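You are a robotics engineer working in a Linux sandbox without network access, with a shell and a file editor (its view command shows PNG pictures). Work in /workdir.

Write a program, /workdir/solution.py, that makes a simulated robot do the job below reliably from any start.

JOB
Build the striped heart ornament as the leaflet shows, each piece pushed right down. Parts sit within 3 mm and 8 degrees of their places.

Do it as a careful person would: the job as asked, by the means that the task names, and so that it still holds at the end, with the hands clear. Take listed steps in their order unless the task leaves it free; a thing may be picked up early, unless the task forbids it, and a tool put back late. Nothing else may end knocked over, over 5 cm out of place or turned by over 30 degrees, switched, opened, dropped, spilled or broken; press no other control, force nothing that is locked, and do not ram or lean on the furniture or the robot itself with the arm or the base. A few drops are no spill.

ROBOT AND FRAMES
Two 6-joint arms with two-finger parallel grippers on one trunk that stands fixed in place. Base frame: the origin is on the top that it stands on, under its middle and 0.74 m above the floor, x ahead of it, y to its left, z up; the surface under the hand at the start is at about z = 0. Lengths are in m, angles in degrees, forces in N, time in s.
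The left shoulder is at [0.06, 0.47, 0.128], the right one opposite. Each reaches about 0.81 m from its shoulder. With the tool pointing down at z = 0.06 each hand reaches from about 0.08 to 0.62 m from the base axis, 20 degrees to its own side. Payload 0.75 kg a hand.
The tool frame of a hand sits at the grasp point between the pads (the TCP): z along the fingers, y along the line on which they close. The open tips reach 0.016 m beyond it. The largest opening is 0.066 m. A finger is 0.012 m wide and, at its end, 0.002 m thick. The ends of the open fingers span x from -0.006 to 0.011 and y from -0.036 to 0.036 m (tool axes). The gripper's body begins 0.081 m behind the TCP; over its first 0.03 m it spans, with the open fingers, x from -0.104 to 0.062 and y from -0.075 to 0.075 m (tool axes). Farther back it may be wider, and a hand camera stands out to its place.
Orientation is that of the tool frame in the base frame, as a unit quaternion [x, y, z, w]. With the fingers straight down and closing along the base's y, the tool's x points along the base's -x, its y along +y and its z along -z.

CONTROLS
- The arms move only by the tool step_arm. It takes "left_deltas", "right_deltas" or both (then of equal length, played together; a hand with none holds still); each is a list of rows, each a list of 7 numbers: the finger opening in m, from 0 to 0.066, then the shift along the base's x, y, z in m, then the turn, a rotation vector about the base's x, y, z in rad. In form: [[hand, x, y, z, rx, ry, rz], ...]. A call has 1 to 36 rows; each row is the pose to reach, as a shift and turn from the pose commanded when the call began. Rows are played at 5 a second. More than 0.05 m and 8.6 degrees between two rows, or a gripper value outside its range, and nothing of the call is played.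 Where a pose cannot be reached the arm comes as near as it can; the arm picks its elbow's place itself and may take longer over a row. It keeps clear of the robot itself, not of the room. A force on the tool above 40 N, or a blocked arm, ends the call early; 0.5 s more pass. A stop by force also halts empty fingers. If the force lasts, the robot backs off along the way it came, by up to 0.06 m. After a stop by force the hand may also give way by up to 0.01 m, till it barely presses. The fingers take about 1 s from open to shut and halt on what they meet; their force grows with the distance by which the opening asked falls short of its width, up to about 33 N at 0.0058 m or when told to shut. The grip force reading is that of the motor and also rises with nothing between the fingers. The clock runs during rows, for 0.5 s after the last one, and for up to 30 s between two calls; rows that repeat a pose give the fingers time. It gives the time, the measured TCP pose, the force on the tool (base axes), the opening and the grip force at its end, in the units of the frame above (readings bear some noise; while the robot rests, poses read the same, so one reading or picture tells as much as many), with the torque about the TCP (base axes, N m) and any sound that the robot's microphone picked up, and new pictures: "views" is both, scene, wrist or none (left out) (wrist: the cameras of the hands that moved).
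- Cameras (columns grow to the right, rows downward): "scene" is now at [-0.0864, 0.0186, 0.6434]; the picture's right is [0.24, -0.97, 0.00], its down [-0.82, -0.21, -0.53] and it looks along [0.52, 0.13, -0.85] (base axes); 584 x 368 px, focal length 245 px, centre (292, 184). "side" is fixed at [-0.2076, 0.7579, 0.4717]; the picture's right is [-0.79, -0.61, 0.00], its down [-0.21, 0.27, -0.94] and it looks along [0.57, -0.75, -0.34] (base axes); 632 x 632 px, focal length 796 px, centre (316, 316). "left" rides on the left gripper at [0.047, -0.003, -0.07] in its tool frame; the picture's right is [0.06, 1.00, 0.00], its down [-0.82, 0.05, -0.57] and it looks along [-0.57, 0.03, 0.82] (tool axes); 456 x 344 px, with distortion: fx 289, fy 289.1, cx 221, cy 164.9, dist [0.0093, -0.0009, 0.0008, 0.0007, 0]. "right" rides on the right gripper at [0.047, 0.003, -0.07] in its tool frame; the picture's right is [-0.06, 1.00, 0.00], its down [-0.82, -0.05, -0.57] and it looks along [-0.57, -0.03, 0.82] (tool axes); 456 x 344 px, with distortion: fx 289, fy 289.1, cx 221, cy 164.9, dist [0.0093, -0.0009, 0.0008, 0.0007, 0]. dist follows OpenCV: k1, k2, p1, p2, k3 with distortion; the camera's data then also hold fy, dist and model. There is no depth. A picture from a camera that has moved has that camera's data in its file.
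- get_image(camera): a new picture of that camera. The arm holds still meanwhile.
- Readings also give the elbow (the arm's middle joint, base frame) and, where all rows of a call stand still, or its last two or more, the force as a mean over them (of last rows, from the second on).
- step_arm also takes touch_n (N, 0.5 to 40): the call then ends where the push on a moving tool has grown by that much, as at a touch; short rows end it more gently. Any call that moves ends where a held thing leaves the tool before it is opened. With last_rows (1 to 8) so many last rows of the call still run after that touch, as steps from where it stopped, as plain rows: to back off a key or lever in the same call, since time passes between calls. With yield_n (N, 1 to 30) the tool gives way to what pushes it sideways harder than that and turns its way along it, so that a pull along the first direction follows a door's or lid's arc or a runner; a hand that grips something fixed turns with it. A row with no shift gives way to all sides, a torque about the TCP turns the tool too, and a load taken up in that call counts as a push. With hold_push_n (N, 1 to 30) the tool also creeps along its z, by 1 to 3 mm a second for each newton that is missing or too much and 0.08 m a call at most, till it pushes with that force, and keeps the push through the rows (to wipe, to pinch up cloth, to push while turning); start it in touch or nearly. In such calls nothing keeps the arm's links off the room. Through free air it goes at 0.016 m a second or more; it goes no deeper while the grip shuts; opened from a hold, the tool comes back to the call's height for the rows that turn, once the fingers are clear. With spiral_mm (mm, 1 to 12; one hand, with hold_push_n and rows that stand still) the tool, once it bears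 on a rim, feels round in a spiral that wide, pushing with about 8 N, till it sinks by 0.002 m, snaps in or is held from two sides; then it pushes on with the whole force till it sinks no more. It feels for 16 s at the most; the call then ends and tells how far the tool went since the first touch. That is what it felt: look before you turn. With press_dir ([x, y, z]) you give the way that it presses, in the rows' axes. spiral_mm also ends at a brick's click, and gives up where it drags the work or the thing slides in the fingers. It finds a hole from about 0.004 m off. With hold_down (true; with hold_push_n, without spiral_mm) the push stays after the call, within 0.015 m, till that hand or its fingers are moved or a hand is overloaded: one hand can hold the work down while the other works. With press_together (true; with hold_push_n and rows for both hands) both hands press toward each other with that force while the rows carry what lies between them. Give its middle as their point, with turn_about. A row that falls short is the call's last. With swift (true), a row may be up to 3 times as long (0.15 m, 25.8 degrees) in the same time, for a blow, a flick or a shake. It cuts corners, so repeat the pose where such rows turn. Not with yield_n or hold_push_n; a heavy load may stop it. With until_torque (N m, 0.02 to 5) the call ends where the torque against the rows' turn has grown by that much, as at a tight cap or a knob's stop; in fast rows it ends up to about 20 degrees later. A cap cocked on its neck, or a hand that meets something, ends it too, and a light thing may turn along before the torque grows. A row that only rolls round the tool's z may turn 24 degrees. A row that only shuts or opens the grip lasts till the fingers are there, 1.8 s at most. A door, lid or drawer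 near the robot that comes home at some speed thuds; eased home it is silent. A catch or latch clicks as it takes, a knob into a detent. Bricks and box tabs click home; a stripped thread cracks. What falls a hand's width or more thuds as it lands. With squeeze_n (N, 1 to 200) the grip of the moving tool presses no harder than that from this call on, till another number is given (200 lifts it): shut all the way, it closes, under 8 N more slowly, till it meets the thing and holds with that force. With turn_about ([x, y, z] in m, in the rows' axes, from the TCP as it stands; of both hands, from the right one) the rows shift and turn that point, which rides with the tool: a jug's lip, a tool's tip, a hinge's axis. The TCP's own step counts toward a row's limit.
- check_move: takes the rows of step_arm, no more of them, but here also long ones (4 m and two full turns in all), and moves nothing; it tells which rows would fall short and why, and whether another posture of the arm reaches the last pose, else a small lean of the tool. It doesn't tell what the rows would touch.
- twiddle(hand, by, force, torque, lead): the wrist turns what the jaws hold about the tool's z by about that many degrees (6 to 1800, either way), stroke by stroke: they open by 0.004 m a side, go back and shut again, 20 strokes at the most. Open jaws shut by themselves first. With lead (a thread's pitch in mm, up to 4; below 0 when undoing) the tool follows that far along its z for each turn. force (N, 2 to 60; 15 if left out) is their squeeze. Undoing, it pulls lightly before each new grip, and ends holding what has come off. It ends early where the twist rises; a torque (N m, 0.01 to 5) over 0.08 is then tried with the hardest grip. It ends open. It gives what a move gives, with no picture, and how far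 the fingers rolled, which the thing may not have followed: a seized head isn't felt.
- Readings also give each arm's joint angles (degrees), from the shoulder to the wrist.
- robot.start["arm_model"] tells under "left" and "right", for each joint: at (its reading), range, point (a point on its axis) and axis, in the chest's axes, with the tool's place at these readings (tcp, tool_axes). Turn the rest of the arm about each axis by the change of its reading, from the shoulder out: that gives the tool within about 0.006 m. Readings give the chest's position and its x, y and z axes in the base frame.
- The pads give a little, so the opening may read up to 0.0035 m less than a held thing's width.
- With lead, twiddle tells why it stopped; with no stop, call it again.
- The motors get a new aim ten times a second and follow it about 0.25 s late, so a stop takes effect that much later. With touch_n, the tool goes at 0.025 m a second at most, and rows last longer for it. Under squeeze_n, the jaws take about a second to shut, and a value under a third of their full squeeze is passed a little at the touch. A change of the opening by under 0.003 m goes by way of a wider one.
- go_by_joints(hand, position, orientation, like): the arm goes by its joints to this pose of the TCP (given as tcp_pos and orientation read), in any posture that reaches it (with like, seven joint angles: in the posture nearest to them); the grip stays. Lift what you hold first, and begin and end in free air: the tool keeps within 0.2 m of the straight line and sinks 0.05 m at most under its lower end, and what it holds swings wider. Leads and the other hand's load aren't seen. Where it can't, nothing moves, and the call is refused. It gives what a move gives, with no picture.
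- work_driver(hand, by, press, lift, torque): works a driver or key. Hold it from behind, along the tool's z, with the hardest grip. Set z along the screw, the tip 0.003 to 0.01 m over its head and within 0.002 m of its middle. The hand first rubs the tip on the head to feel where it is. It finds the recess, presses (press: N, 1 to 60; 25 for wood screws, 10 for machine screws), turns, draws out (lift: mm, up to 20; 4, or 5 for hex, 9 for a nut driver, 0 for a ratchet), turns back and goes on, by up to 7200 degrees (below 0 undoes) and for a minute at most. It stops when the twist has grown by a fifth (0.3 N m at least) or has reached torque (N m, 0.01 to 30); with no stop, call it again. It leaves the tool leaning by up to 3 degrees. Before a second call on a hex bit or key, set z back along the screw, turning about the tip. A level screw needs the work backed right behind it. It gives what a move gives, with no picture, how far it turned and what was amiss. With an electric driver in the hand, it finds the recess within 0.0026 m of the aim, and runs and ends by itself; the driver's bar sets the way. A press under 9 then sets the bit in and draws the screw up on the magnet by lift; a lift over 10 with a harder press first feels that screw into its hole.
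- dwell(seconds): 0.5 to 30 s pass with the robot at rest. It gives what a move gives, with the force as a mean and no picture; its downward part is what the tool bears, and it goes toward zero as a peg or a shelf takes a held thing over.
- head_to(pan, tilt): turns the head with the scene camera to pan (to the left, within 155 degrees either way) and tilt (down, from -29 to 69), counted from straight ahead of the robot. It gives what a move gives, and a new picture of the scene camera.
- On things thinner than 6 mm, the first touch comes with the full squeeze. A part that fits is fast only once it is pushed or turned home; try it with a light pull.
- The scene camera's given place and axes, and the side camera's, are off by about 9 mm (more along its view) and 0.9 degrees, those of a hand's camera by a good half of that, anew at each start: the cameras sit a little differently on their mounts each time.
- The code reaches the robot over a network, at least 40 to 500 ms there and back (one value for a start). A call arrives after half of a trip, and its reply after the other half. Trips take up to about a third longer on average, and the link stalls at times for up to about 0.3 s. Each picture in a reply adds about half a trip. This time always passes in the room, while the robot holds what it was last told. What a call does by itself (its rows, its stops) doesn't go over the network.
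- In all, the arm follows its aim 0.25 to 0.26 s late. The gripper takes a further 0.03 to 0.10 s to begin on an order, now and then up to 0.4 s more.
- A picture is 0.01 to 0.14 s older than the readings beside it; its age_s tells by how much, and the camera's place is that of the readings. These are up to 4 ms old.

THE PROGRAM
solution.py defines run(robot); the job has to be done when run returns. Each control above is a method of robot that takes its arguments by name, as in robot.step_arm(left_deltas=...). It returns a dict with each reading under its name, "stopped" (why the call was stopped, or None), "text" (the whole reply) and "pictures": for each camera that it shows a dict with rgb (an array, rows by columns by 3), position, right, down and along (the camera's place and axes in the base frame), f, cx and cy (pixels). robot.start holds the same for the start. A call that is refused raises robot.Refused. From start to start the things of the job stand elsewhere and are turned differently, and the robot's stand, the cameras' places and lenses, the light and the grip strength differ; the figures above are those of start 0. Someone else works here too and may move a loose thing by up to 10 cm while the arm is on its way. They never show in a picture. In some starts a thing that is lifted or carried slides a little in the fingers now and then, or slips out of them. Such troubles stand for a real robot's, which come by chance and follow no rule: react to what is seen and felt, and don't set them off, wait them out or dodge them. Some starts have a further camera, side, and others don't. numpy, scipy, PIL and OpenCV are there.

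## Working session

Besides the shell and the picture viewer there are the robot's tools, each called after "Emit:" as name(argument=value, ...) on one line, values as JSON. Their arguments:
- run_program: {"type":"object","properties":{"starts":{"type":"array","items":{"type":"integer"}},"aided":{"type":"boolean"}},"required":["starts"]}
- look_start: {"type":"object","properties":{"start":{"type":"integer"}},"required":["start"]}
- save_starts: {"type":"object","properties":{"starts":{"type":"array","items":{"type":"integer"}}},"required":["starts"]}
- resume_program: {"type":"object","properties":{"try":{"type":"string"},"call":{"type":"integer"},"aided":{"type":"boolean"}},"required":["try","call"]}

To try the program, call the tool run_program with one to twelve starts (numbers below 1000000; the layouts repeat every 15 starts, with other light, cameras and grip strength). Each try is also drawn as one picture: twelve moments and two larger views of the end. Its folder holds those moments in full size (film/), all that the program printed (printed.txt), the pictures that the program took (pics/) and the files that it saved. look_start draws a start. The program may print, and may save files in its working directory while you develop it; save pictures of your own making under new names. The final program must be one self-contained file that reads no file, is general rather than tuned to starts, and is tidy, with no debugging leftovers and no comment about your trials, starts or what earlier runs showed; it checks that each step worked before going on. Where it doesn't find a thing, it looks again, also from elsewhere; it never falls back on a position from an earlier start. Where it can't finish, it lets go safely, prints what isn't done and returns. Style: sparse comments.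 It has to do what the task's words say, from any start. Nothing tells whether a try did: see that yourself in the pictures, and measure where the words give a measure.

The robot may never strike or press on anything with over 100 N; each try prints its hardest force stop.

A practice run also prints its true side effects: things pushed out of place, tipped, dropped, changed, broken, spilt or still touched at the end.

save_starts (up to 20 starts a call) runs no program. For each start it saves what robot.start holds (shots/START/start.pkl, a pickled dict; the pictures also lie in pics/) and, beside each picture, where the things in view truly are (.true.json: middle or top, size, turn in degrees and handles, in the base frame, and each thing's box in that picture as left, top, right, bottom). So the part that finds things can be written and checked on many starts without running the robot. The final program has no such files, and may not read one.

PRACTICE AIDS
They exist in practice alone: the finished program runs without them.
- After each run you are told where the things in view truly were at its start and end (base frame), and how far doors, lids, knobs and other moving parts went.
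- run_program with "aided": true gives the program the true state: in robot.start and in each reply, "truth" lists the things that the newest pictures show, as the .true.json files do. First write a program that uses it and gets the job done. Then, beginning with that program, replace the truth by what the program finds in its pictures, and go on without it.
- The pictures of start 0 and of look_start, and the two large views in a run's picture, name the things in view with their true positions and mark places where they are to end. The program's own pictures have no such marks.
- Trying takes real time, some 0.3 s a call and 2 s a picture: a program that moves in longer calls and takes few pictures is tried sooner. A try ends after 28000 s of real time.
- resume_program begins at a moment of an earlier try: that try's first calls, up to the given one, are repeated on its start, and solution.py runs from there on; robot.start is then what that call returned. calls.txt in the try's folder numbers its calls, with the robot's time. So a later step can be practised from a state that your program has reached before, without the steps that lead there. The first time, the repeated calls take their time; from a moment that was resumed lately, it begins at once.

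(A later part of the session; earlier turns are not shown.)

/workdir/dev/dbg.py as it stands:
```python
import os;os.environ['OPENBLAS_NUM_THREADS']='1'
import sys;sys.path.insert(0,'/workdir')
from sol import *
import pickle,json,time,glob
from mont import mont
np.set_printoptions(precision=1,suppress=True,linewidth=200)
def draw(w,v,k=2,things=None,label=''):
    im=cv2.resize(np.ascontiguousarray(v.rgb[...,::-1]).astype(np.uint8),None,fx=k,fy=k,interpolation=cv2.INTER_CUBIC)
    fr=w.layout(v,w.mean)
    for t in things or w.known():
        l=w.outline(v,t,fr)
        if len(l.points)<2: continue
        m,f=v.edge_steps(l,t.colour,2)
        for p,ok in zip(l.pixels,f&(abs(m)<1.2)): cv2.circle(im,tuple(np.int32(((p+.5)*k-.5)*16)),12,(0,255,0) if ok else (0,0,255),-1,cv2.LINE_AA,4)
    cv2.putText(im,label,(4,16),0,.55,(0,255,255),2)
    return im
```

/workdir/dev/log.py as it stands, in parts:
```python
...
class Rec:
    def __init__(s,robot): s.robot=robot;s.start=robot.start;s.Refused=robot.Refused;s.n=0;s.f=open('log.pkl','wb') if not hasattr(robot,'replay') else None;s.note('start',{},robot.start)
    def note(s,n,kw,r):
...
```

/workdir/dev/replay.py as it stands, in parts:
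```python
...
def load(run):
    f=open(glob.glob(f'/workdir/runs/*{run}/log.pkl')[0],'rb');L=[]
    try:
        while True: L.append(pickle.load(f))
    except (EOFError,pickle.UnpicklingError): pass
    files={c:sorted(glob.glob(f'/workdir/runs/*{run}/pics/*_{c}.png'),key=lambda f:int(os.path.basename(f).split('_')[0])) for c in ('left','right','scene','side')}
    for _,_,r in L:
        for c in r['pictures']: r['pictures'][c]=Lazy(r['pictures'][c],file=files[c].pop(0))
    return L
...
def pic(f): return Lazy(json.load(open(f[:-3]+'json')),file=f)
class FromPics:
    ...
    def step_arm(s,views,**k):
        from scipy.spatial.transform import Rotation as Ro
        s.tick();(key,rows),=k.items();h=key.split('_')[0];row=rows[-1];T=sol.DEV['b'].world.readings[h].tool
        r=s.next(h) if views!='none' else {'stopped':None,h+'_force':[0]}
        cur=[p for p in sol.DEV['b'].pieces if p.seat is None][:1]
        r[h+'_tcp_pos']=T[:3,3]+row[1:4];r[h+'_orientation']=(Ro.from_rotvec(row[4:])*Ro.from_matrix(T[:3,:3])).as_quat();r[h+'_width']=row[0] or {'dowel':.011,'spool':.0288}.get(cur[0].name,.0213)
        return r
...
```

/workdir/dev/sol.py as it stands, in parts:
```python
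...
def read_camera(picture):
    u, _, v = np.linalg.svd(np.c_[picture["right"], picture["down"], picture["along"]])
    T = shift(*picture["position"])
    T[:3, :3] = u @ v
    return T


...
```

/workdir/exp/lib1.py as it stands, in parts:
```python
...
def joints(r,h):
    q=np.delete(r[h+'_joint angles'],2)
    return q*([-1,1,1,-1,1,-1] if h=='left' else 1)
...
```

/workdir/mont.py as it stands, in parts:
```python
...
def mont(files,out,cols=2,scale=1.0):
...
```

Emit:
run_program(starts=[1,10,12,20], aided=true)

```text
start 1: the program ran to its end; ended at 1174 s after 418 calls; force stops 0; side effects: none; picture: runs/015_start1/film.png
truly, at the start (base frame, m): square dowel middle [0.255, 0.18, 0.09], turned -90.0 degrees; wooden spool middle [0.294, -0.135, 0.026], turned -70.0 degrees; purple heart slat middle [0.277, -0.303, 0.021], turned -167.0 degrees; blue heart slat middle [0.377, 0.303, 0.021], turned -89.0 degrees; white heart slat middle [0.44, -0.2, 0.021], turned -87.0 degrees; teal heart slat middle [0.216, 0.285, 0.021], turned 113.0 degrees; pink heart slat middle [0.37, -0.259, 0.027], turned -101.0 degrees; red heart lobe middle [0.447, 0.263, 0.029], turned 127.0 degrees; red heart lobe middle [0.431, 0.019, 0.029], turned 125.0 degrees; cast oval base middle [0.31, 0.035, 0.025], turned -90.0 degrees; heart project board middle [0.35, 0.035, 0.015], turned -90.0 degrees; tea towel middle [0.357, -0.45, 0.021], its own corners [[0.471, -0.361, 0.014], [0.468, -0.447, 0.01], [0.261, -0.543, 0.001], [0.388, -0.409, 0.046]], 21% lying open; striped ornament leaflet middle [0.596, 0.035, 0.133], turned -90.0 degrees
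truly, at the end (base frame, m): square dowel middle [0.31, 0.035, 0.1], turned 0.0 degrees; wooden spool middle [0.31, 0.035, 0.058], turned -115.0 degrees; purple heart slat middle [0.31, 0.035, 0.086], turned -90.0 degrees; blue heart slat middle [0.31, 0.035, 0.109], turned -90.0 degrees; white heart slat middle [0.31, 0.035, 0.132], turned -90.0 degrees; teal heart slat middle [0.31, 0.034, 0.155], turned -90.0 degrees; pink heart slat middle [0.31, 0.034, 0.184], turned 90.0 degrees; red heart lobe middle [0.31, 0.077, 0.21], turned 91.0 degrees; red heart lobe middle [0.431, 0.019, 0.029], turned 125.0 degrees; heart project board middle [0.35, 0.035, 0.015], turned -90.0 degrees; striped ornament leaflet middle [0.596, 0.035, 0.133], turned -90.0 degrees; cast oval base middle [0.31, 0.035, 0.025], turned -90.0 degrees; tea towel middle [0.357, -0.45, 0.021], its own corners [[0.471, -0.361, 0.014], [0.468, -0.447, 0.01], [0.261, -0.543, 0.001], [0.388, -0.409, 0.046]], 21% lying open; blue sock middle [0.349, 0.495, 0.004], its own corners (two of the hem, then the upper outer ends) [[0.208, 0.533, 0.005], [0.341, 0.43, 0.005], [0.501, 0.502, 0.006], [0.474, 0.552, 0.007]], the middle of its top edge [0.32, 0.5, 0.001], 100% lying open
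CRASH

start 10: the program ran to its end; ended at 1408 s after 218 calls; force stops 0; side effects: none; picture: runs/015_start10/film.png
truly, at the start (base frame, m): square dowel middle [0.255, 0.08, 0.09], turned -90.0 degrees; wooden spool middle [0.36, -0.208, 0.026], turned 60.0 degrees; purple heart slat middle [0.462, -0.286, 0.021], turned 80.0 degrees; blue heart slat middle [0.217, 0.153, 0.021], turned 37.0 degrees; white heart slat middle [0.167, -0.125, 0.011], turned -93.0 degrees; teal heart slat middle [0.448, 0.207, 0.021], turned 86.0 degrees; pink heart slat middle [0.332, -0.285, 0.027], turned -21.0 degrees; red heart lobe middle [0.298, 0.267, 0.029], turned -119.0 degrees; red heart lobe middle [0.446, -0.072, 0.029], turned -90.0 degrees; cast oval base middle [0.31, -0.065, 0.025], turned -90.0 degrees; heart project board middle [0.35, -0.065, 0.015], turned -90.0 degrees; tea towel middle [0.357, -0.55, 0.021], its own corners [[0.471, -0.461, 0.014], [0.468, -0.547, 0.01], [0.261, -0.643, 0.001], [0.388, -0.509, 0.046]], 21% lying open; striped ornament leaflet middle [0.596, -0.065, 0.133], turned -90.0 degrees; blue sock middle [0.349, 0.395, 0.004], its own corners (two of the hem, then the upper outer ends) [[0.208, 0.433, 0.005], [0.341, 0.33, 0.005], [0.501, 0.402, 0.006], [0.474, 0.452, 0.007]], the middle of its top edge [0.321, 0.4, 0.001], 100% lying open; thread spool middle [0.66, -0.615, 0.022], turned 90.0 degrees
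truly, at the end (base frame, m): square dowel middle [0.261, 0.072, 0.09], turned -90.0 degrees; wooden spool middle [0.36, -0.21, 0.026], turned 60.0 degrees; purple heart slat middle [0.462, -0.287, 0.021], turned 80.0 degrees; blue heart slat middle [0.217, 0.151, 0.021], turned 37.0 degrees; white heart slat middle [0.167, -0.125, 0.011], turned -93.0 degrees; teal heart slat middle [0.448, 0.206, 0.021], turned 86.0 degrees; pink heart slat middle [0.332, -0.287, 0.027], turned -21.0 degrees; red heart lobe middle [0.298, 0.265, 0.029], turned -119.0 degrees; red heart lobe middle [0.446, -0.073, 0.029], turned -90.0 degrees; cast oval base middle [0.31, -0.067, 0.025], turned -90.0 degrees; blue sock middle [0.349, 0.49, 0.004], its own corners (two of the hem, then the upper outer ends) [[0.208, 0.528, 0.005], [0.341, 0.425, 0.005], [0.501, 0.497, 0.006], [0.474, 0.547, 0.007]], the middle of its top edge [0.32, 0.495, 0.001], 100% lying open; heart project board middle [0.35, -0.067, 0.015], turned -90.0 degrees; blue sock middle [0.349, 0.395, 0.004], its own corners (two of the hem, then the upper outer ends) [[0.208, 0.433, 0.005], [0.341, 0.33, 0.005], [0.501, 0.402, 0.006], [0.474, 0.452, 0.007]], the middle of its top edge [0.321, 0.4, 0.001], 100% lying open; striped ornament leaflet middle [0.597, -0.065, 0.133], turned -90.0 degrees; art brush middle [0.632, 0.502, 0.126], turned 160.0 degrees; art brush middle [0.632, 0.484, 0.126], turned -152.0 degrees
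CRASH

start 12: the program ran to its end; ended at 882 s after 389 calls; force stops 0; side effects: none; picture: runs/015_start12/film.png
truly, at the start (base frame, m): square dowel middle [0.255, 0.18, 0.09], turned -90.0 degrees; wooden spool middle [0.212, -0.152, 0.026], turned -109.0 degrees; purple heart slat middle [0.17, 0.052, 0.011], turned -59.0 degrees; blue heart slat middle [0.334, 0.211, 0.021], turned -118.0 degrees; white heart slat middle [0.209, -0.257, 0.021], turned -106.0 degrees; teal heart slat middle [0.446, 0.156, 0.021], turned -109.0 degrees; pink heart slat middle [0.37, -0.205, 0.027], turned -93.0 degrees; red heart lobe middle [0.103, 0.033, 0.02], turned -1.0 degrees; red heart lobe middle [0.494, -0.238, 0.029], turned -2.0 degrees; cast oval base middle [0.31, 0.035, 0.025], turned -90.0 degrees; heart project board middle [0.35, 0.035, 0.015], turned -90.0 degrees; striped ornament leaflet middle [0.596, 0.035, 0.133], turned -90.0 degrees; tea towel middle [0.357, -0.45, 0.021], its own corners [[0.47, -0.361, 0.014], [0.467, -0.447, 0.01], [0.261, -0.543, 0.001], [0.388, -0.409, 0.046]], 21% lying open
truly, at the end (base frame, m): square dowel middle [0.31, 0.035, 0.1], turned 90.0 degrees; wooden spool middle [0.311, 0.034, 0.058], turned -19.0 degrees; purple heart slat middle [0.311, 0.035, 0.086], turned -91.0 degrees; blue heart slat middle [0.31, 0.035, 0.109], turned -91.0 degrees; white heart slat middle [0.31, 0.035, 0.132], turned 89.0 degrees; teal heart slat middle [0.311, 0.035, 0.155], turned -91.0 degrees; pink heart slat middle [0.311, 0.035, 0.184], turned 89.0 degrees; red heart lobe middle [0.311, 0.077, 0.21], turned 90.0 degrees; red heart lobe middle [0.311, -0.008, 0.21], turned 89.0 degrees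; tea towel middle [0.357, -0.45, 0.021], its own corners [[0.47, -0.361, 0.014], [0.467, -0.447, 0.01], [0.261, -0.543, 0.001], [0.388, -0.409, 0.046]], 21% lying open; blue sock middle [0.349, 0.495, 0.004], its own corners (two of the hem, then the upper outer ends) [[0.208, 0.532, 0.005], [0.341, 0.429, 0.005], [0.501, 0.502, 0.006], [0.474, 0.552, 0.007]], the middle of its top edge [0.321, 0.5, 0.001], 100% lying open; blue sock middle [0.349, 0.59, 0.004], its own corners (two of the hem, then the upper outer ends) [[0.208, 0.627, 0.005], [0.341, 0.524, 0.005], [0.501, 0.597, 0.006], [0.474, 0.647, 0.007]], the middle of its top edge [0.321, 0.595, 0.001], 100% lying open; art brush middle [0.633, 0.584, 0.126], turned -152.0 degrees; art brush middle [0.632, 0.602, 0.126], turned 160.0 degrees; art brush middle [0.643, 0.576, 0.125], turned -155.0 degrees; art brush middle [0.639, 0.611, 0.126], turned 128.0 degrees

start 20: the program ran to its end; ended at 850 s after 367 calls; force stops 0; side effects: none; picture: runs/015_start20/film.png
truly, at the start (base frame, m): square dowel middle [0.255, 0.18, 0.09], turned -90.0 degrees; wooden spool middle [0.458, -0.078, 0.026], turned 114.0 degrees; purple heart slat middle [0.367, -0.281, 0.021], turned 84.0 degrees; blue heart slat middle [0.351, 0.369, 0.021], turned -34.0 degrees; white heart slat middle [0.377, -0.192, 0.021], turned 0.0 degrees; teal heart slat middle [0.396, 0.263, 0.021], turned 173.0 degrees; pink heart slat middle [0.228, -0.243, 0.027], turned 92.0 degrees; red heart lobe middle [0.215, 0.247, 0.029], turned -37.0 degrees; red heart lobe middle [0.181, 0.126, 0.026], turned 153.0 degrees; cast oval base middle [0.31, 0.035, 0.025], turned -90.0 degrees; heart project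 board middle [0.35, 0.035, 0.015], turned -90.0 degrees; striped ornament leaflet middle [0.596, 0.035, 0.133], turned -90.0 degrees; tea towel middle [0.357, -0.45, 0.021], its own corners [[0.471, -0.361, 0.014], [0.468, -0.447, 0.01], [0.261, -0.543, 0.001], [0.388, -0.409, 0.046]], 21% lying open
truly, at the end (base frame, m): square dowel middle [0.31, 0.036, 0.1], turned 90.0 degrees; wooden spool middle [0.31, 0.035, 0.058], turned 113.0 degrees; purple heart slat middle [0.31, 0.036, 0.086], turned -89.0 degrees; blue heart slat middle [0.31, 0.036, 0.109], turned 91.0 degrees; white heart slat middle [0.309, 0.036, 0.132], turned 91.0 degrees; teal heart slat middle [0.309, 0.037, 0.155], turned 90.0 degrees; pink heart slat middle [0.309, 0.037, 0.184], turned -90.0 degrees; red heart lobe middle [0.31, -0.006, 0.21], turned 90.0 degrees; red heart lobe middle [0.309, 0.079, 0.21], turned 91.0 degrees; tea towel middle [0.357, -0.45, 0.021], its own corners [[0.471, -0.361, 0.014], [0.468, -0.447, 0.01], [0.261, -0.543, 0.001], [0.388, -0.409, 0.046]], 21% lying open; blue sock middle [0.349, 0.495, 0.004], its own corners (two of the hem, then the upper outer ends) [[0.208, 0.533, 0.005], [0.341, 0.43, 0.005], [0.501, 0.502, 0.006], [0.474, 0.552, 0.007]], the middle of its top edge [0.32, 0.5, 0.001], 100% lying open; blue sock middle [0.349, 0.59, 0.004], its own corners (two of the hem, then the upper outer ends) [[0.208, 0.628, 0.005], [0.341, 0.525, 0.005], [0.501, 0.597, 0.006], [0.474, 0.647, 0.007]], the middle of its top edge [0.32, 0.595, 0.001], 100% lying open; art brush middle [0.632, 0.584, 0.126], turned -152.0 degrees; art brush middle [0.632, 0.602, 0.126], turned 160.0 degrees; art brush middle [0.643, 0.577, 0.125], turned -155.0 degrees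; art brush middle [0.639, 0.611, 0.126], turned 128.0 degrees
```

```bash
cd /workdir; awk 'NR%6==1' /tmp/mon.txt | tr '\n' ';'; echo; grep -h END runs/015*/log.txt; echo; grep -E "SETBACK|identify" runs/015_start1/log.txt | cut -c1-130 | tail -12; echo; grep -E "==|SETBACK|identify|recal|!" runs/015_start10/log.txt | cut -c1-150 | head -40
```

```text
00:30:02 334 0.63 1;00:36:03 2230 3.63 9;00:42:03 1740 0.57 9;00:48:03 1730 1.17 9;00:54:03 1736 0.64 9;01:00:04 1015 1.23 5;01:06:04 752 0.24 3;01:12:04 746 0.99 3;01:18:04 740 0.45 3;01:24:04 313 0.43 2;
418 END t=1910 cpu=283 
218 END t=3129 cpu=1801 
389 END t=1603 cpu=206 
367 END t=1563 cpu=182 

387    identify r2 -> 0.155 r2[  32.6 -493.1   33.9] lean[-3.  4.] yaw-27.1 T[121 -16  29] t0 y35
389    identify r2 -> 0.000 r2[  -9.4 -459.    17.6] lean[ 9.5 -3.6] yaw83.1 T[121 -16  29] t0 y35
394    identify r2 -> 0.947 r2[121.3 -17.4  26.6] lean[0.3 0.2] yaw34.6 T[121 -16  29] t0 y35
394 SETBACK the second red lobe cannot be gripped where it lies
399    identify r2 -> 0.140 r2[  33.2 -495.6   23. ] lean[-2.6 -0.3] yaw-20.7 T[121 -16  29] t0 y35
401    identify r2 -> 0.114 r2[  -9.3 -472.9   58.6] lean[-11.8   4.5] yaw-0.4 T[121 -16  29] t0 y35
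406    identify r2 -> 0.946 r2[121.3 -17.3  26.8] lean[0.4 0.2] yaw34.6 T[121 -16  29] t0 y35
406 SETBACK the second red lobe cannot be gripped where it lies
411    identify r2 -> 0.151 r2[  32.8 -498.4   27.5] lean[-10.9   1.6] yaw-25.1 T[121 -16  29] t0 y35
413    identify r2 -> 0.064 r2[  -9.2 -475.4   56.7] lean[-10.6   2.5] yaw0.5 T[121 -16  29] t0 y35
418    identify r2 -> 0.954 r2[121.4 -17.4  26.8] lean[0.2 0.2] yaw34.7 T[121 -16  29] t0 y35
418 SETBACK the second red lobe cannot be gripped where it lies

3 == tour t=60
22 recal ba5037:95/93 pu643:98/97 bl1372:90/88 wh1953:66/28 te1603:98/96 pi1984:85/80 r11592:95/92 r2143:37/30
22    identify r2 -> 0.520 r2[  -8.  -465.5   55.2] lean[-2.  7.] yaw35.2 T[136  -7  29] t0 y0
22    identify r2 -> 0.914 r2[137.3  -6.6  28.1] lean[-0.9  0.1] yaw-0.3 T[136  -7  29] t0 y0
22    identify wh -> 0.847 wh[-143.   -60.9   10.8] lean[-57.2   3.2] yaw-3.2 T[-143  -60   11] t90 y-3
22    identify sp -> 0.806 sp[  51.  -143.6   25.7] lean[-0.1 -0.2] yaw-88.3 T[  50 -143   26] t0 y-30
22    identify do -> 0.717 do[330.1 576.2  93. ] lean[-6.4  1.1] yaw-62.7 T[-55 145  90] t0 y0
22 recal ba5039:95/92 do294:90/90 sp1790:84/80 pu643:97/97 bl1370:90/87 wh1564:86/79 te1604:98/96 pi2003:83/79 r11592:95/92 r21567:92/88
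22 == review do t=400
24 SETBACK the dowel cannot be gripped where it lies
24 == recover t=426
24 == review do t=426
25 == find do t=428
28    identify do -> 0.362 do[307.7 217.2  32. ] lean[57.3 -0.7] yaw-6.1 T[-55 145  90] t0 y0
30    identify do -> 0.000 do[ 98.1 503.3   3.6] lean[52.8 22. ] yaw0.9 T[-55 145  90] t0 y0
34    identify do -> 0.661 do[338.2 580.   86. ] lean[-2.3  2.4] yaw-26.2 T[-55 145  90] t0 y0
36    identify do -> 0.718 do[345.3 604.9 113.5] lean[-5.9 -1.4] yaw-26.5 T[-55 145  90] t0 y0
36 SETBACK the dowel cannot be gripped where it lies
36 == recover t=525
36 == review do t=525
38 == find do t=532
41    identify do -> 0.000 do[299.1 205.5   2.6] lean[57.3 -0.1] yaw13.4 T[-55 145  90] t0 y0
44    identify do -> 0.481 do[-111.5 -284.7   15.7] lean[-1.  57.3] yaw86.8 T[-55 145  90] t0 y0
49    identify do -> 0.646 do[343.  607.5  45.2] lean[15.2 55.2] yaw54.9 T[-55 145  90] t0 y0
51    identify do -> 0.731 do[349.3 605.5 125.5] lean[1.3 8. ] yaw-36.6 T[-55 145  90] t0 y0
51 SETBACK the dowel cannot be gripped where it lies
51 == recover t=653
51 == review do t=653
53 == find do t=660
56    identify do -> 0.465 do[299.9 219.5  35.4] lean[57.3  0.6] yaw3.0 T[-55 145  90] t0 y0
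58    identify do -> 0.442 do[101.4 502.6   7.4] lean[51.8 24.3] yaw62.0 T[-55 145  90] t0 y0
62    identify do -> 0.645 do[337.5 600.5  93.5] lean[-5.5 -1.9] yaw-21.5 T[-55 145  90] t0 y0
64    identify do -> 0.000 do[359.6 615.4  48.1] lean[-20.3 -35.6] yaw-25.1 T[-55 145  90] t0 y0
64 == tour t=762
87    identify do -> 0.784 do[-55.6 145.1  91.2] lean[0.1 0.1] yaw-88.2 T[-55 145  90] t0 y0
87 == grasp do left 50/[-2.  0.  0.] 0.032 t=1280
90 SETBACK the dowel is not where it was
90 == recover t=1296
90 == review do t=1296
92 == find do t=1304
```

```bash
cd /workdir && awk '$1>=87' runs/015_start10/log.txt | grep -vE "recover|review|find|choose do.*lean\[ ?-?[0-9][0-9]" | cut -c1-140 | awk '$1<=91 || /grasp|SETB|!|insert/ || /see l |mv/' | head -50; cd dev; python3 replay.py 015_start10 88 89 90
```

```text
87   see ll  | 
87    choose do -> 478:79/78 do[-55.6 145.1  91.2] lean[0.1 0.1] yaw-88.2 T[-55 145  90] t0 y0
87    identify do -> 0.784 do[-55.6 145.1  91.2] lean[0.1 0.1] yaw-88.2 T[-55 145  90] t0 y0
87 == grasp do left 50/[-2.  0.  0.] 0.032 t=1280
88   see l  | do[-55.6 145.1  91.2] lean[0.1 0.1] yaw-88.2 T[-55 145  90] t0 y0
89   see l do47:55/49 | do[-55.8 145.   91.2] lean[0.  0.3] yaw-88.5 T[-55 140  90] t4 y0
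89    choose do -> 38:74/68 do[-53.3 143.5  91.6] lean[ 1.8 -0.9] yaw-89.6 T[-55 140  90] t4 y0
90   see l do197:27/22 wh68:54/29 | do[-53.5 143.7  91.6] lean[ 1.9 -0.9] yaw-89.6 T[-50 132  89] t11 y-1
90    choose do -> 204:27/21 do[-54.2 138.4  81.8] lean[-6.9 -5.1] yaw-89.5 T[-50 132  89] t11 y-1
90 SETBACK the dowel is not where it was
133 SETBACK the dowel cannot be gripped where it lies
170 SETBACK the dowel cannot be gripped where it lies
185 SETBACK the dowel cannot be gripped where it lies
replay ended at 53
```

View /workdir/v/m.png

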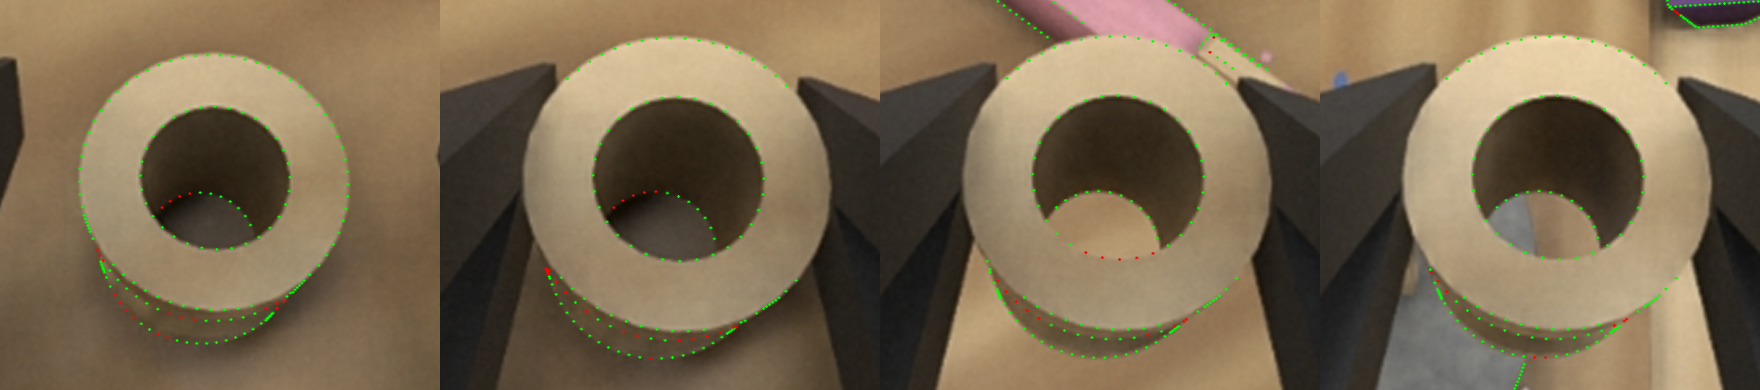

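```bash
cd /workdir/dev && sed -i 's/        else: \[s.mask_arms(v) for v in views\]\n//; /s.mask_arms/d' replay.py && cat > raw.py <<'E'
from replay import *
L=load(sys.argv[1]);ims=[]
for n in map(int,sys.argv[2:]):
    m,kw,r=L[n]
    for k in kw:
        if 'deltas' in k: h=k[:-7];print(n,h,len(kw[k]),np.array(kw[k][-1])*[1e3,1e3,1e3,1e3,57,57,57],np.array(r[h+'_tcp_pos'])*1e3,r[h+'_force'],r[h+'_width'],r[h+'_joint angles'],r['stopped'])
    for c,p in r['pictures'].items():
        im=np.ascontiguousarray(p['rgb'][...,::-1]);im=im[:344,64:520] if c=='scene' else im;im=im.copy();cv2.putText(im,str(n),(4,16),0,.55,(0,255,255),2);ims.append(im)
mont(ims,'/workdir/v/m.png',min(4,len(ims)))
E
rm ../v/m.png; python3 raw.py 015_start10 87 88 89 90; tail -5 log.txt | cut -c1-150
```

```text
51   see ll  | 
51    choose do -> 352:57/56 do[348.1 600.5  39.7] lean[24.5 51.7] yaw24.7
51    choose do -> 358:79/55 do[351.9 604.   56.7] lean[-14.6 -22.5] yaw-19.6
51    identify do -> 0.000 do[351.9 604.   56.7] lean[-14.6 -22.5] yaw-19.6
51 == tour t=215Traceback (most recent call last):
  File "/workdir/dev/raw.py", line 2, in <module>
    L=load(sys.argv[1]);ims=[]
  File "/workdir/dev/replay.py", line 6, in load
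    f=open(glob.glob(f'/workdir/runs/*{run}/log.pkl')[0],'rb');L=[]
           ~~~~~~~~~~~~~~~~~~~~~~~~~~~~~~~~~~~~~~~~~~^^^
IndexError: list index out of range
```

View /workdir/v/m.png

```text
The path /workdir/v/m.png does not exist. Please provide a valid path.
```

```bash
cd /workdir && ls -la runs/015_start12 runs/015_start10 | grep -v "^d"; du -sh runs/015*; ls -la runs/01[0-3]*/log.pkl runs/00[5-9]*/log.pkl; ls runs/013_start1; grep -n "pickle.dump" dev/log.py
```

```text
runs/015_start10:
total 1688
-rw-r--r--  1 agent agent    4535 Jan  1  1970 calls.txt
-rw-r--r--  1 agent agent 1566570 Jan  1  1970 film.png
-rw-r--r--  1 agent agent   15492 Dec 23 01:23 log.txt
-rw-r--r--  1 agent agent       6 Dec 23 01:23 printed.txt
-rw-r--r--  1 agent agent   96919 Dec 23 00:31 solution.py

runs/015_start12:
total 1568
-rw-r--r--  1 agent agent    8084 Jan  1  1970 calls.txt
-rw-r--r--  1 agent agent 1399377 Jan  1  1970 film.png
-rw-r--r--  1 agent agent   50207 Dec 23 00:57 log.txt
-rw-r--r--  1 agent agent       0 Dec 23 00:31 printed.txt
-rw-r--r--  1 agent agent   96919 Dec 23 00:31 solution.py
74M	runs/015_start1
46M	runs/015_start10
76M	runs/015_start12
69M	runs/015_start20
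-rw-r--r-- 1 agent agent 14328511 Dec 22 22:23 runs/005_start3/log.pkl
-rw-r--r-- 1 agent agent  3881113 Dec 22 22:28 runs/006_start3/log.pkl
-rw-r--r-- 1 agent agent 15780857 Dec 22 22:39 runs/007_start3/log.pkl
-rw-r--r-- 1 agent agent 17699309 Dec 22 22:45 runs/008_start3/log.pkl
-rw-r--r-- 1 agent agent  9773583 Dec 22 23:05 runs/010_start0/log.pkl
-rw-r--r-- 1 agent agent 11284857 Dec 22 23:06 runs/010_start10/log.pkl
-rw-r--r-- 1 agent agent  9773351 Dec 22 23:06 runs/010_start12/log.pkl
-rw-r--r-- 1 agent agent  9301713 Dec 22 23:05 runs/010_start4/log.pkl
-rw-r--r-- 1 agent agent  9767102 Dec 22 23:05 runs/010_start8/log.pkl
-rw-r--r-- 1 agent agent        5 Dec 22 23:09 runs/011_start1/log.pkl
-rw-r--r-- 1 agent agent        5 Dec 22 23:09 runs/011_start2/log.pkl
-rw-r--r-- 1 agent agent    10461 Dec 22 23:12 runs/012_start1/log.pkl
-rw-r--r-- 1 agent agent    10461 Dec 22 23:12 runs/012_start2/log.pkl
calls.txt
film
film.png
log.txt
pics
printed.txt
solution.py
7:        if s.f: pickle.dump((n,kw,{**r,'pictures':{c:{k:v for k,v in p.items() if k!='rgb'} for c,p in r.get('pictures',{}).items()}}),s.f);s.f.flush()
```

```bash
cd /workdir/dev && sed -i "s/if not hasattr(robot,'replay') else None/if 'replay' not in type(robot).__dict__ and type(robot).__name__!='Fake' else None/" log.py && cat > raw2.py <<'E'
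from replay import *
F=sorted(glob.glob(f'/workdir/runs/*{sys.argv[1]}/pics/*.png'));ims=[]
for f in F:
    n=int(os.path.basename(f)[:3])
    if int(sys.argv[2])<=n<=int(sys.argv[3]):
        p=pic(f);print(os.path.basename(f),np.array(p['position'])*1e3,np.array(p['along'])*100)
        im=cv2.imread(f);im=(im[:344,64:520] if 'scene' in f else im).copy();cv2.putText(im,str(n),(4,16),0,.55,(0,255,255),2);ims.append(im)
mont(ims,'/workdir/v/m.png',min(4,len(ims)))
E
ls ../runs/015_start10/pics | grep scene.png | tr '\n' ' '
```

```text
000_scene.png 004_scene.png 038_scene.png 039_scene.png 040_scene.png 056_scene.png 057_scene.png 075_scene.png 076_scene.png 121_scene.png 122_scene.png 171_scene.png 172_scene.png 212_scene.png 213_scene.png 228_scene.png 229_scene.png 
```

```bash
cd /workdir/dev && python3 raw2.py 015_start10 114 120
```

```text
115_left.png [162.6 233.1 309.8] [ 41.6 -62.1 -66.5]
116_left.png [406.8 174.7 310.4] [-66.9 -37.3 -64.3]
117_left.png [271.8 130.4 259. ] [-25.7   6.9 -96.4]
118_left.png [275.8 106.4 224.6] [-26.5   8.1 -96.1]
119_left.png [301.9  86.4 208.4] [-28.9   4.7 -95.6]
```

View /workdir/v/m.png

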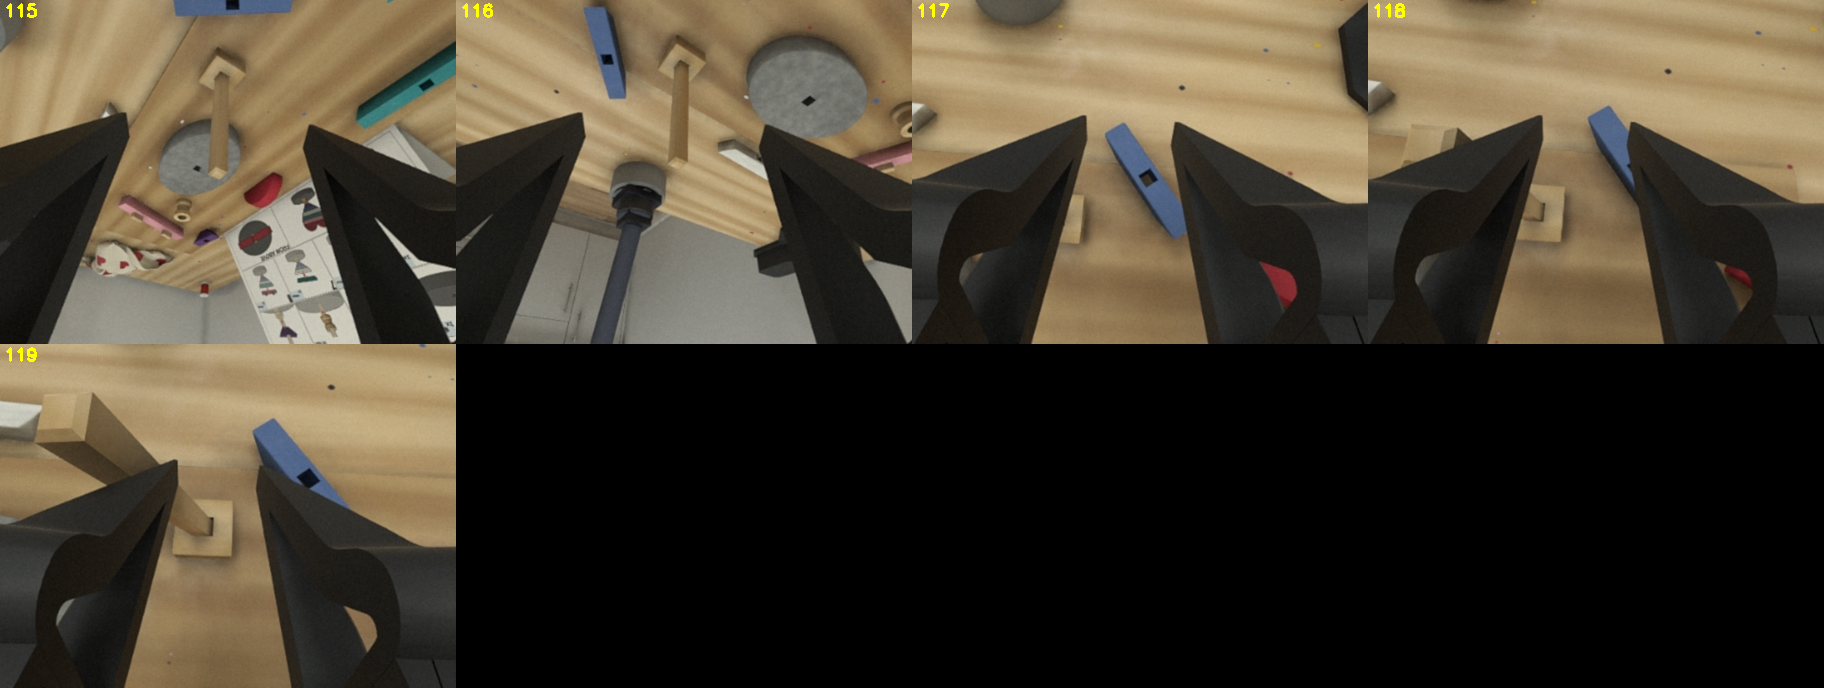

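```bash
cd /workdir && for s in 1 12 20; do echo "-- $s"; grep -E "SETBACK|enter .. -> F|slide_home .. ->|set_down|hand_over|push_down|withdraw|choose|!" runs/015_start$s/log.txt | awk '$1>25' | grep -v " r2\b.*T\[121" | grep -v "cannot be" | cut -c1-125; done; for s in 12 20; do grep -A3 "== inspect" runs/015_start$s/log.txt | cut -c1-150; tail -9 runs/015_start$s/log.txt; done
```

```text
-- 1
53    slide_home do -> True do[ 0.6 -0.3 99.1] lean[ 0.5 -0.1] yaw0.6 T[ 1  0 99] t1 y-89
93    slide_home sp -> True sp[ 0.1  0.1 59.4] lean[-0.1 -0.1] yaw0.1 T[ 0  0 58] t0 y-25
107 == set_down pu 0.042 t=666
155    slide_home pu -> True pu[-0.1  1.1 86.7] lean[ 0.3 -0.4] yaw-0.6 T[ 0  1 87] t1 y0
169    choose bl -> 102:79/75 bl[ 69.4 269.6 126.8] lean[ 0.4 -0.8] yaw1.1 T[ 69 269 126] t0 y1
192    choose bl -> 30:83/77 bl[ -0.8  -0.1 109.9] lean[0.2 0.9] yaw0.4 T[ -1   0 110] t0 y0
192    slide_home bl -> True bl[ -0.8  -0.1 109.9] lean[0.2 0.9] yaw0.4 T[ -1   0 110] t0 y0
229    slide_home wh -> True wh[  0.4   1.6 132.3] lean[ 0.1 -0.5] yaw-0.5 T[  0   2 132] t1 y-1
237    choose te -> 176:0/0 te[-95.5 251.5  21.6] lean[0.5 4.1] yaw20.9 T[-18 272  21] t0 y33
237 SETBACK the teal slat is not where it was
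242    choose te -> 481:100/100 te[  0.7 276.9  20.6] lean[-0.2 -0.2] yaw39.3 T[  1 277  21] t0 y39
272    choose te -> 50:100/100 te[ -0.    1.5 155.7] lean[ 0.1 -1. ] yaw0.2 T[  0  -1 155] t1 y0
272    slide_home te -> True te[ -0.    1.5 155.7] lean[ 0.1 -1. ] yaw0.2 T[  0  -1 155] t1 y0
286    choose pi -> 178:75/48 pi[  61.8 -292.2  129.4] lean[ 0.8 -0.7] yaw-11.4 T[  62 -290  130] t0 y-11
304    slide_home pi -> True pi[  0.7   1.1 180.6] lean[ 0.5 -0.6] yaw0.6 T[  0   2 178] t0 y1
339    slide_home r1 -> True r1[ -0.6  44.4 209.4] lean[ 0.7 -0.7] yaw0.8 T[ -1  46 209] t1 y1
-- 12
32    choose do -> 76:97/85 do[-52.7 145.2 195.9] lean[-0.4  0.4] yaw-89.8 T[-52 145 195] t1 y0
46    choose do -> 80:82/80 do[  2.4  -1.6 116.2] lean[ 1.2 -0.8] yaw-0.5 T[  4  -1 121] t1 y0
50    choose do -> 78:99/98 do[  2.9  -1.6 119.8] lean[-1.5  0.2] yaw-0.4 T[  3  -1 121] t1 y0
50    slide_home do -> False do[  2.9  -1.6 119.8] lean[-1.5  0.2] yaw-0.4 T[  3  -1 121] t1 y0
50 == withdraw do t=489
54    choose do -> 103:99/98 do[ -0.5   1.8 164.3] lean[ 0.3 -0.9] yaw0.5 T[  0   2 163] t1 y0
59    choose do -> 81:100/100 do[  0.2  -0.2 121. ] lean[0.2 0.1] yaw-0.6 T[  1   0 127] t1 y-1
65    choose do -> 73:95/94 do[  0.2  -2.1 114. ] lean[ 0.5 -1.2] yaw-1.3 T[  1  -2 120] t1 y-1
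69    slide_home do -> True do[  2.2   0.8 102. ] lean[1.1 0.6] yaw0.8 T[  3   1 109] t2 y1
109    slide_home sp -> True sp[ 0.1  0.5 59.4] lean[ 0.1 -0.3] yaw0.2 T[ 1  1 58] t0 y71
124 == hand_over pu t=716
161    slide_home pu -> True pu[ 1.1 -0.5 87. ] lean[0.3 0.6] yaw0.7 T[ 2  0 87] t1 y1
197    choose bl -> 50:58/50 bl[ -1.2  -2.5 111.6] lean[-0.   1.7] yaw-0.6 T[  0  -2 110] t1 y0
197    slide_home bl -> True bl[ -1.2  -2.5 111.6] lean[-0.   1.7] yaw-0.6 T[  0  -2 110] t1 y0
234    choose wh -> 66:95/95 wh[ -0.3 -10.4 132.7] lean[0.2 0.7] yaw-0.5 T[  0   2 132] t0 y-1
234    slide_home wh -> True wh[ -0.3 -10.4 132.7] lean[0.2 0.7] yaw-0.5 T[  0   2 132] t0 y-1
269    slide_home te -> True te[  0.1  -1.9 155.1] lean[0.1 0.1] yaw-0.1 T[  0  -1 155] t0 y0
299    slide_home pi -> True pi[ -1.   -1.3 181.3] lean[ 0.7 -0.1] yaw0.3 T[ -1  -1 179] t1 y0
334    slide_home r1 -> True r1[ -0.7 -42.9 209.7] lean[-0.1 -0.2] yaw0.2 T[  0 -43 209] t1 y0
350    choose r2 -> 122:90/70 r2[-208.4   -5.8  128.1] lean[-3.5  0.1] yaw88.3 T[-206   -5  128] t0 y89
353    choose r2 -> 123:91/73 r2[  0.8  42.  251.3] lean[ 0.5 -1.5] yaw1.0 T[  1  44 251] t2 y1
356    choose r2 -> 122:89/65 r2[  0.6  42.8 232.2] lean[ 0.2 -0.7] yaw0.4 T[  1  45 232] t3 y0
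358    choose r2 -> 123:92/75 r2[ -1.   45.6 225.5] lean[0.4 7.2] yaw0.6 T[ -1  45 225] t3 y0
358    enter r2 -> False r2[ -1.   45.6 225.5] lean[0.4 7.2] yaw0.6 T[ -1  45 225] t3 y0
358 == withdraw r2 t=1506
362    choose r2 -> 115:92/72 r2[ -1.4  48.1 265.6] lean[-0.5  8.7] yaw0.7 T[ -2  45 266] t1 y1
378    slide_home r2 -> True r2[  0.4  42.3 211.1] lean[-0.3  1.2] yaw0.1 T[  0  41 211] t1 y0
-- 20
34    choose do -> 91:95/92 do[-34.3 -33.5 169. ] lean[-0.9 -1.3] yaw0.9 T[-35 -33 166] t2 y1
41    choose do -> 66:100/100 do[  1.8   2.1 124.2] lean[-0.6  1.4] yaw0.4 T[  1   2 124] t2 y0
54    slide_home do -> True do[ 0.5 -0.5 99.1] lean[-0.3 -0.1] yaw-0.6 T[ 0 -1 99] t0 y0
94    slide_home sp -> True sp[ 0.   0.8 59.5] lean[-0.   0.2] yaw0.1 T[ 0  1 58] t0 y23
134    slide_home pu -> True pu[ 0.5  1.4 87.3] lean[ 0.  -0.1] yaw-0.2 T[ 0  1 87] t0 y0
169    slide_home bl -> True bl[ -0.7  -1.5 110.4] lean[-0.1  0.5] yaw-0.2 T[ -1  -1 110] t0 y0
207    slide_home wh -> True wh[ -0.1   1.9 132.1] lean[-0.  -0.3] yaw-0.2 T[ -1   2 132] t0 y0
245    choose te -> 71:82/73 te[  0.4   1.9 155.6] lean[ 0.1 -0.4] yaw0.4 T[  0  -1 155] t0 y0
245    slide_home te -> True te[  0.4   1.9 155.6] lean[ 0.1 -0.4] yaw0.4 T[  0  -1 155] t0 y0
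276    slide_home pi -> True pi[  0.7   0.7 180.7] lean[ 0.5 -0.8] yaw0.4 T[ -1   1 178] t0 y1
315    slide_home r1 -> True r1[  1.5  42.2 209.7] lean[ 0.2 -0.8] yaw0.7 T[  0  43 209] t1 y1
336    choose r2 -> 94:93/65 r2[  2.2 -42.7 249.7] lean[0.2 2.4] yaw-0.2 T[  1 -43 249] t1 y0
337    choose r2 -> 95:93/66 r2[  1.8 -41.9 233.2] lean[1.  0.3] yaw0.3 T[  0 -42 233] t2 y0
338    choose r2 -> 94:93/66 r2[  0.7 -43.5 232.2] lean[0.9 0.4] yaw0.2 T[ -1 -44 231] t2 y0
339    choose r2 -> 94:93/67 r2[  0.9 -44.1 227.3] lean[1.  0.7] yaw0.3 T[ -1 -44 226] t2 y0
340    choose r2 -> 95:93/66 r2[  0.8 -44.1 226.3] lean[0.8 0.3] yaw0.3 T[ -1 -44 225] t2 y0
341    choose r2 -> 95:93/66 r2[  0.8 -44.1 226.1] lean[0.7 0.2] yaw0.3 T[ -1 -44 225] t2 y0
342    choose r2 -> 95:92/62 r2[  1.7 -42.2 225.1] lean[0.6 0.2] yaw0.3 T[  0 -42 224] t3 y0
343    choose r2 -> 95:92/62 r2[  1.6 -42.1 225. ] lean[0.6 0.2] yaw0.3 T[  0 -42 224] t3 y0
344    choose r2 -> 96:89/66 r2[  0.5 -43.5 226.1] lean[0.3 0.9] yaw0.1 T[ -1 -44 225] t3 y0
348    choose r2 -> 96:91/62 r2[  0.8 -43.6 215. ] lean[0.4 0.6] yaw0.3 T[ -1 -44 214] t3 y1
353    choose r2 -> 96:93/67 r2[ -0.7 -43.9 210.2] lean[1.  1.1] yaw0.2 T[ -2 -44 210] t2 y0
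353    slide_home r2 -> True r2[ -0.7 -43.9 210.2] lean[1.  1.1] yaw0.2 T[ -2 -44 210] t2 y0
382 == inspect t=1575
384   see ll r2389:91/74 | r2[  2.1  41.2 210. ] lean[-0.1 -0.7] yaw0.6 T[  1  42 210] t0 y0
387   see rr pu128:69/66 r2373:94/93 | r2[  1.6  41.5 210.5] lean[-0.4 -0.3] yaw0.1 T[  1  42 210] t0 y0
389   see llrrs pu325:70/62 r2975:93/84 | r2[  1.7  41.5 210.4] lean[-0.3 -0.3] yaw0.0 T[  1  42 210] t0 y0
   do[  0.6  -0.5 100. ] lean[ 0.5 -0.4] yaw-0.1 T[  0   0 100] t0 y0 
   sp[ 0.4 -0.8 58.1] lean[ 0.4 -0.4] yaw-0.0 T[ 1 -1 58] t0 y71 
   pu[ 0.3 -0.4 88.2] lean[-0.9 -0.4] yaw-0.9 T[ 1  0 86] t0 y-1 
   bl[  0.2  -0.7 110.1] lean[ 0.6 -0.7] yaw-0.5 T[  0   0 109] t0 y-1 
   wh[  0.9  -0.4 132.3] lean[ 3.  -0.7] yaw-0.6 T[  0   0 132] t0 y-1 
   te[  1.5  -0.8 155.4] lean[-0.3 -0.8] yaw-0.4 T[  1   0 155] t0 y-1 
   pi[  1.1  -0.9 179.2] lean[ 1.8 -0.2] yaw-0.5 T[  1   0 178] t0 y-1 
   r1[  1.  -43.3 210.1] lean[-0.2 -0.5] yaw-0.5 T[  1 -43 210] t0 y-1 
   r2[  1.7  41.5 210.4] lean[-0.3 -0.3] yaw0.0 T[  1  42 210] t0 y0
360 == inspect t=1534
362   see ll r2403:92/88 | r2[  1.1 -42.1 210.4] lean[-0.1 -0.5] yaw0.8 T[  0 -41 210] t0 y0
365   see rr r2426:88/70 | r2[  0.9 -42.  210.4] lean[-0.  -0.5] yaw0.6 T[  0 -41 210] t0 y0
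367   see llrrs r21044:91/81 | r2[  1.1 -42.1 210.4] lean[ 0.  -0.5] yaw0.4 T[  0 -41 210] t0 y0
   do[  0.4   0.1 100.1] lean[0.5 0.3] yaw0.5 T[  0   1 100] t1 y0 
   sp[-0.3 -0.3 58.4] lean[-0.4  0.8] yaw0.4 T[ 0  0 58] t0 y23 
   pu[ 0.6 -0.3 87.6] lean[-0.  0.] yaw1.1 T[ 0  1 86] t0 y1 
   bl[  0.5  -0.5 109.8] lean[0.1 0.2] yaw0.6 T[  0   1 109] t0 y1 
   wh[  0.6   0.2 132.6] lean[ 2.4 -0.1] yaw0.3 T[ -1   1 132] t0 y1 
   te[  1.1   0.8 155.5] lean[ 0.1 -0.2] yaw0.2 T[ -1   2 155] t0 y0 
   pi[  0.7   1.1 179.1] lean[ 1.8 -0.1] yaw0.1 T[ -1   2 178] t0 y0 
   r1[  0.5  43.3 210.8] lean[-0.1 -0.1] yaw1.0 T[ -1  44 210] t0 y1 
   r2[  1.1 -42.1 210.4] lean[ 0.  -0.5] yaw0.4 T[  0 -41 210] t0 y0
```

```bash
cd /workdir/dev && cat > seq.py <<'E'
"""Open-loop re-fit of a run's pictures, following its log (old runs without log.pkl)."""
from replay import *
import re
def frames(run):
    F=[f for f in sorted(glob.glob(f'/workdir/runs/{run}/pics/*.png')) if '/000_' not in f and 'scene' not in f]
    L=[l for l in open(f'/workdir/runs/{run}/log.txt')]
    return F,L
E
python3 - <<'E'
import glob,json,numpy as np,os
for run in ['015_start20']:
    out=[]
    for f in sorted(glob.glob(f'/workdir/runs/{run}/pics/*.json')):
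        if 'true' in f: continue
        p=json.load(open(f));n=os.path.basename(f)
        out.append(n[:5]+('' if 'scene' in n else str(round(p['position'][2]*1e3))))
    print(' '.join(out[20:48]),'...',' '.join(out[-110:-20]))
E
```

```text
034_r274 037_s 038_l281 039_l245 040_l204 041_l184 043_l176 046_l281 047_l251 049_s 050_l229 051_l227 052_l224 053_l219 054_l210 055_l209 056_l209 058_l207 059_l206 060_l206 061_l206 062_l205 063_l201 064_l201 065_l189 067_l186 068_l185 069_l185 ... 266_l278 267_l275 268_l275 269_l256 270_l252 271_l248 272_l248 273_l247 274_l247 278_l368 279_s 281_s 282_r223 283_r182 284_r144 285_r125 286_r114 289_r221 290_r320 291_s 292_r318 293_r312 294_r299 295_r294 296_r290 297_r287 298_r283 299_r281 300_r279 301_r277 302_r277 303_r274 304_r273 305_r273 306_r273 307_r273 310_r355 311_s 313_s 315_l225 316_l184 317_l144 318_l126 319_l117 322_l222 324_l346 325_s 326_l350 327_l339 328_l326 329_l322 330_l316 331_l316 332_l315 333_l316 334_l315 335_l314 336_l312 337_l310 338_l306 339_l303 340_l303 341_l300 342_l299 343_l299 344_l299 345_l299 346_l299 347_l299 348_l299 351_l396 353_s 355_s 356_l206 357_l173 358_l147 359_l131 360_l120 363_l207 364_l347 365_s 366_l347 367_l344 368_l327 369_l326 370_l321 371_l320 372_l319 373_l318 374_l318
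```

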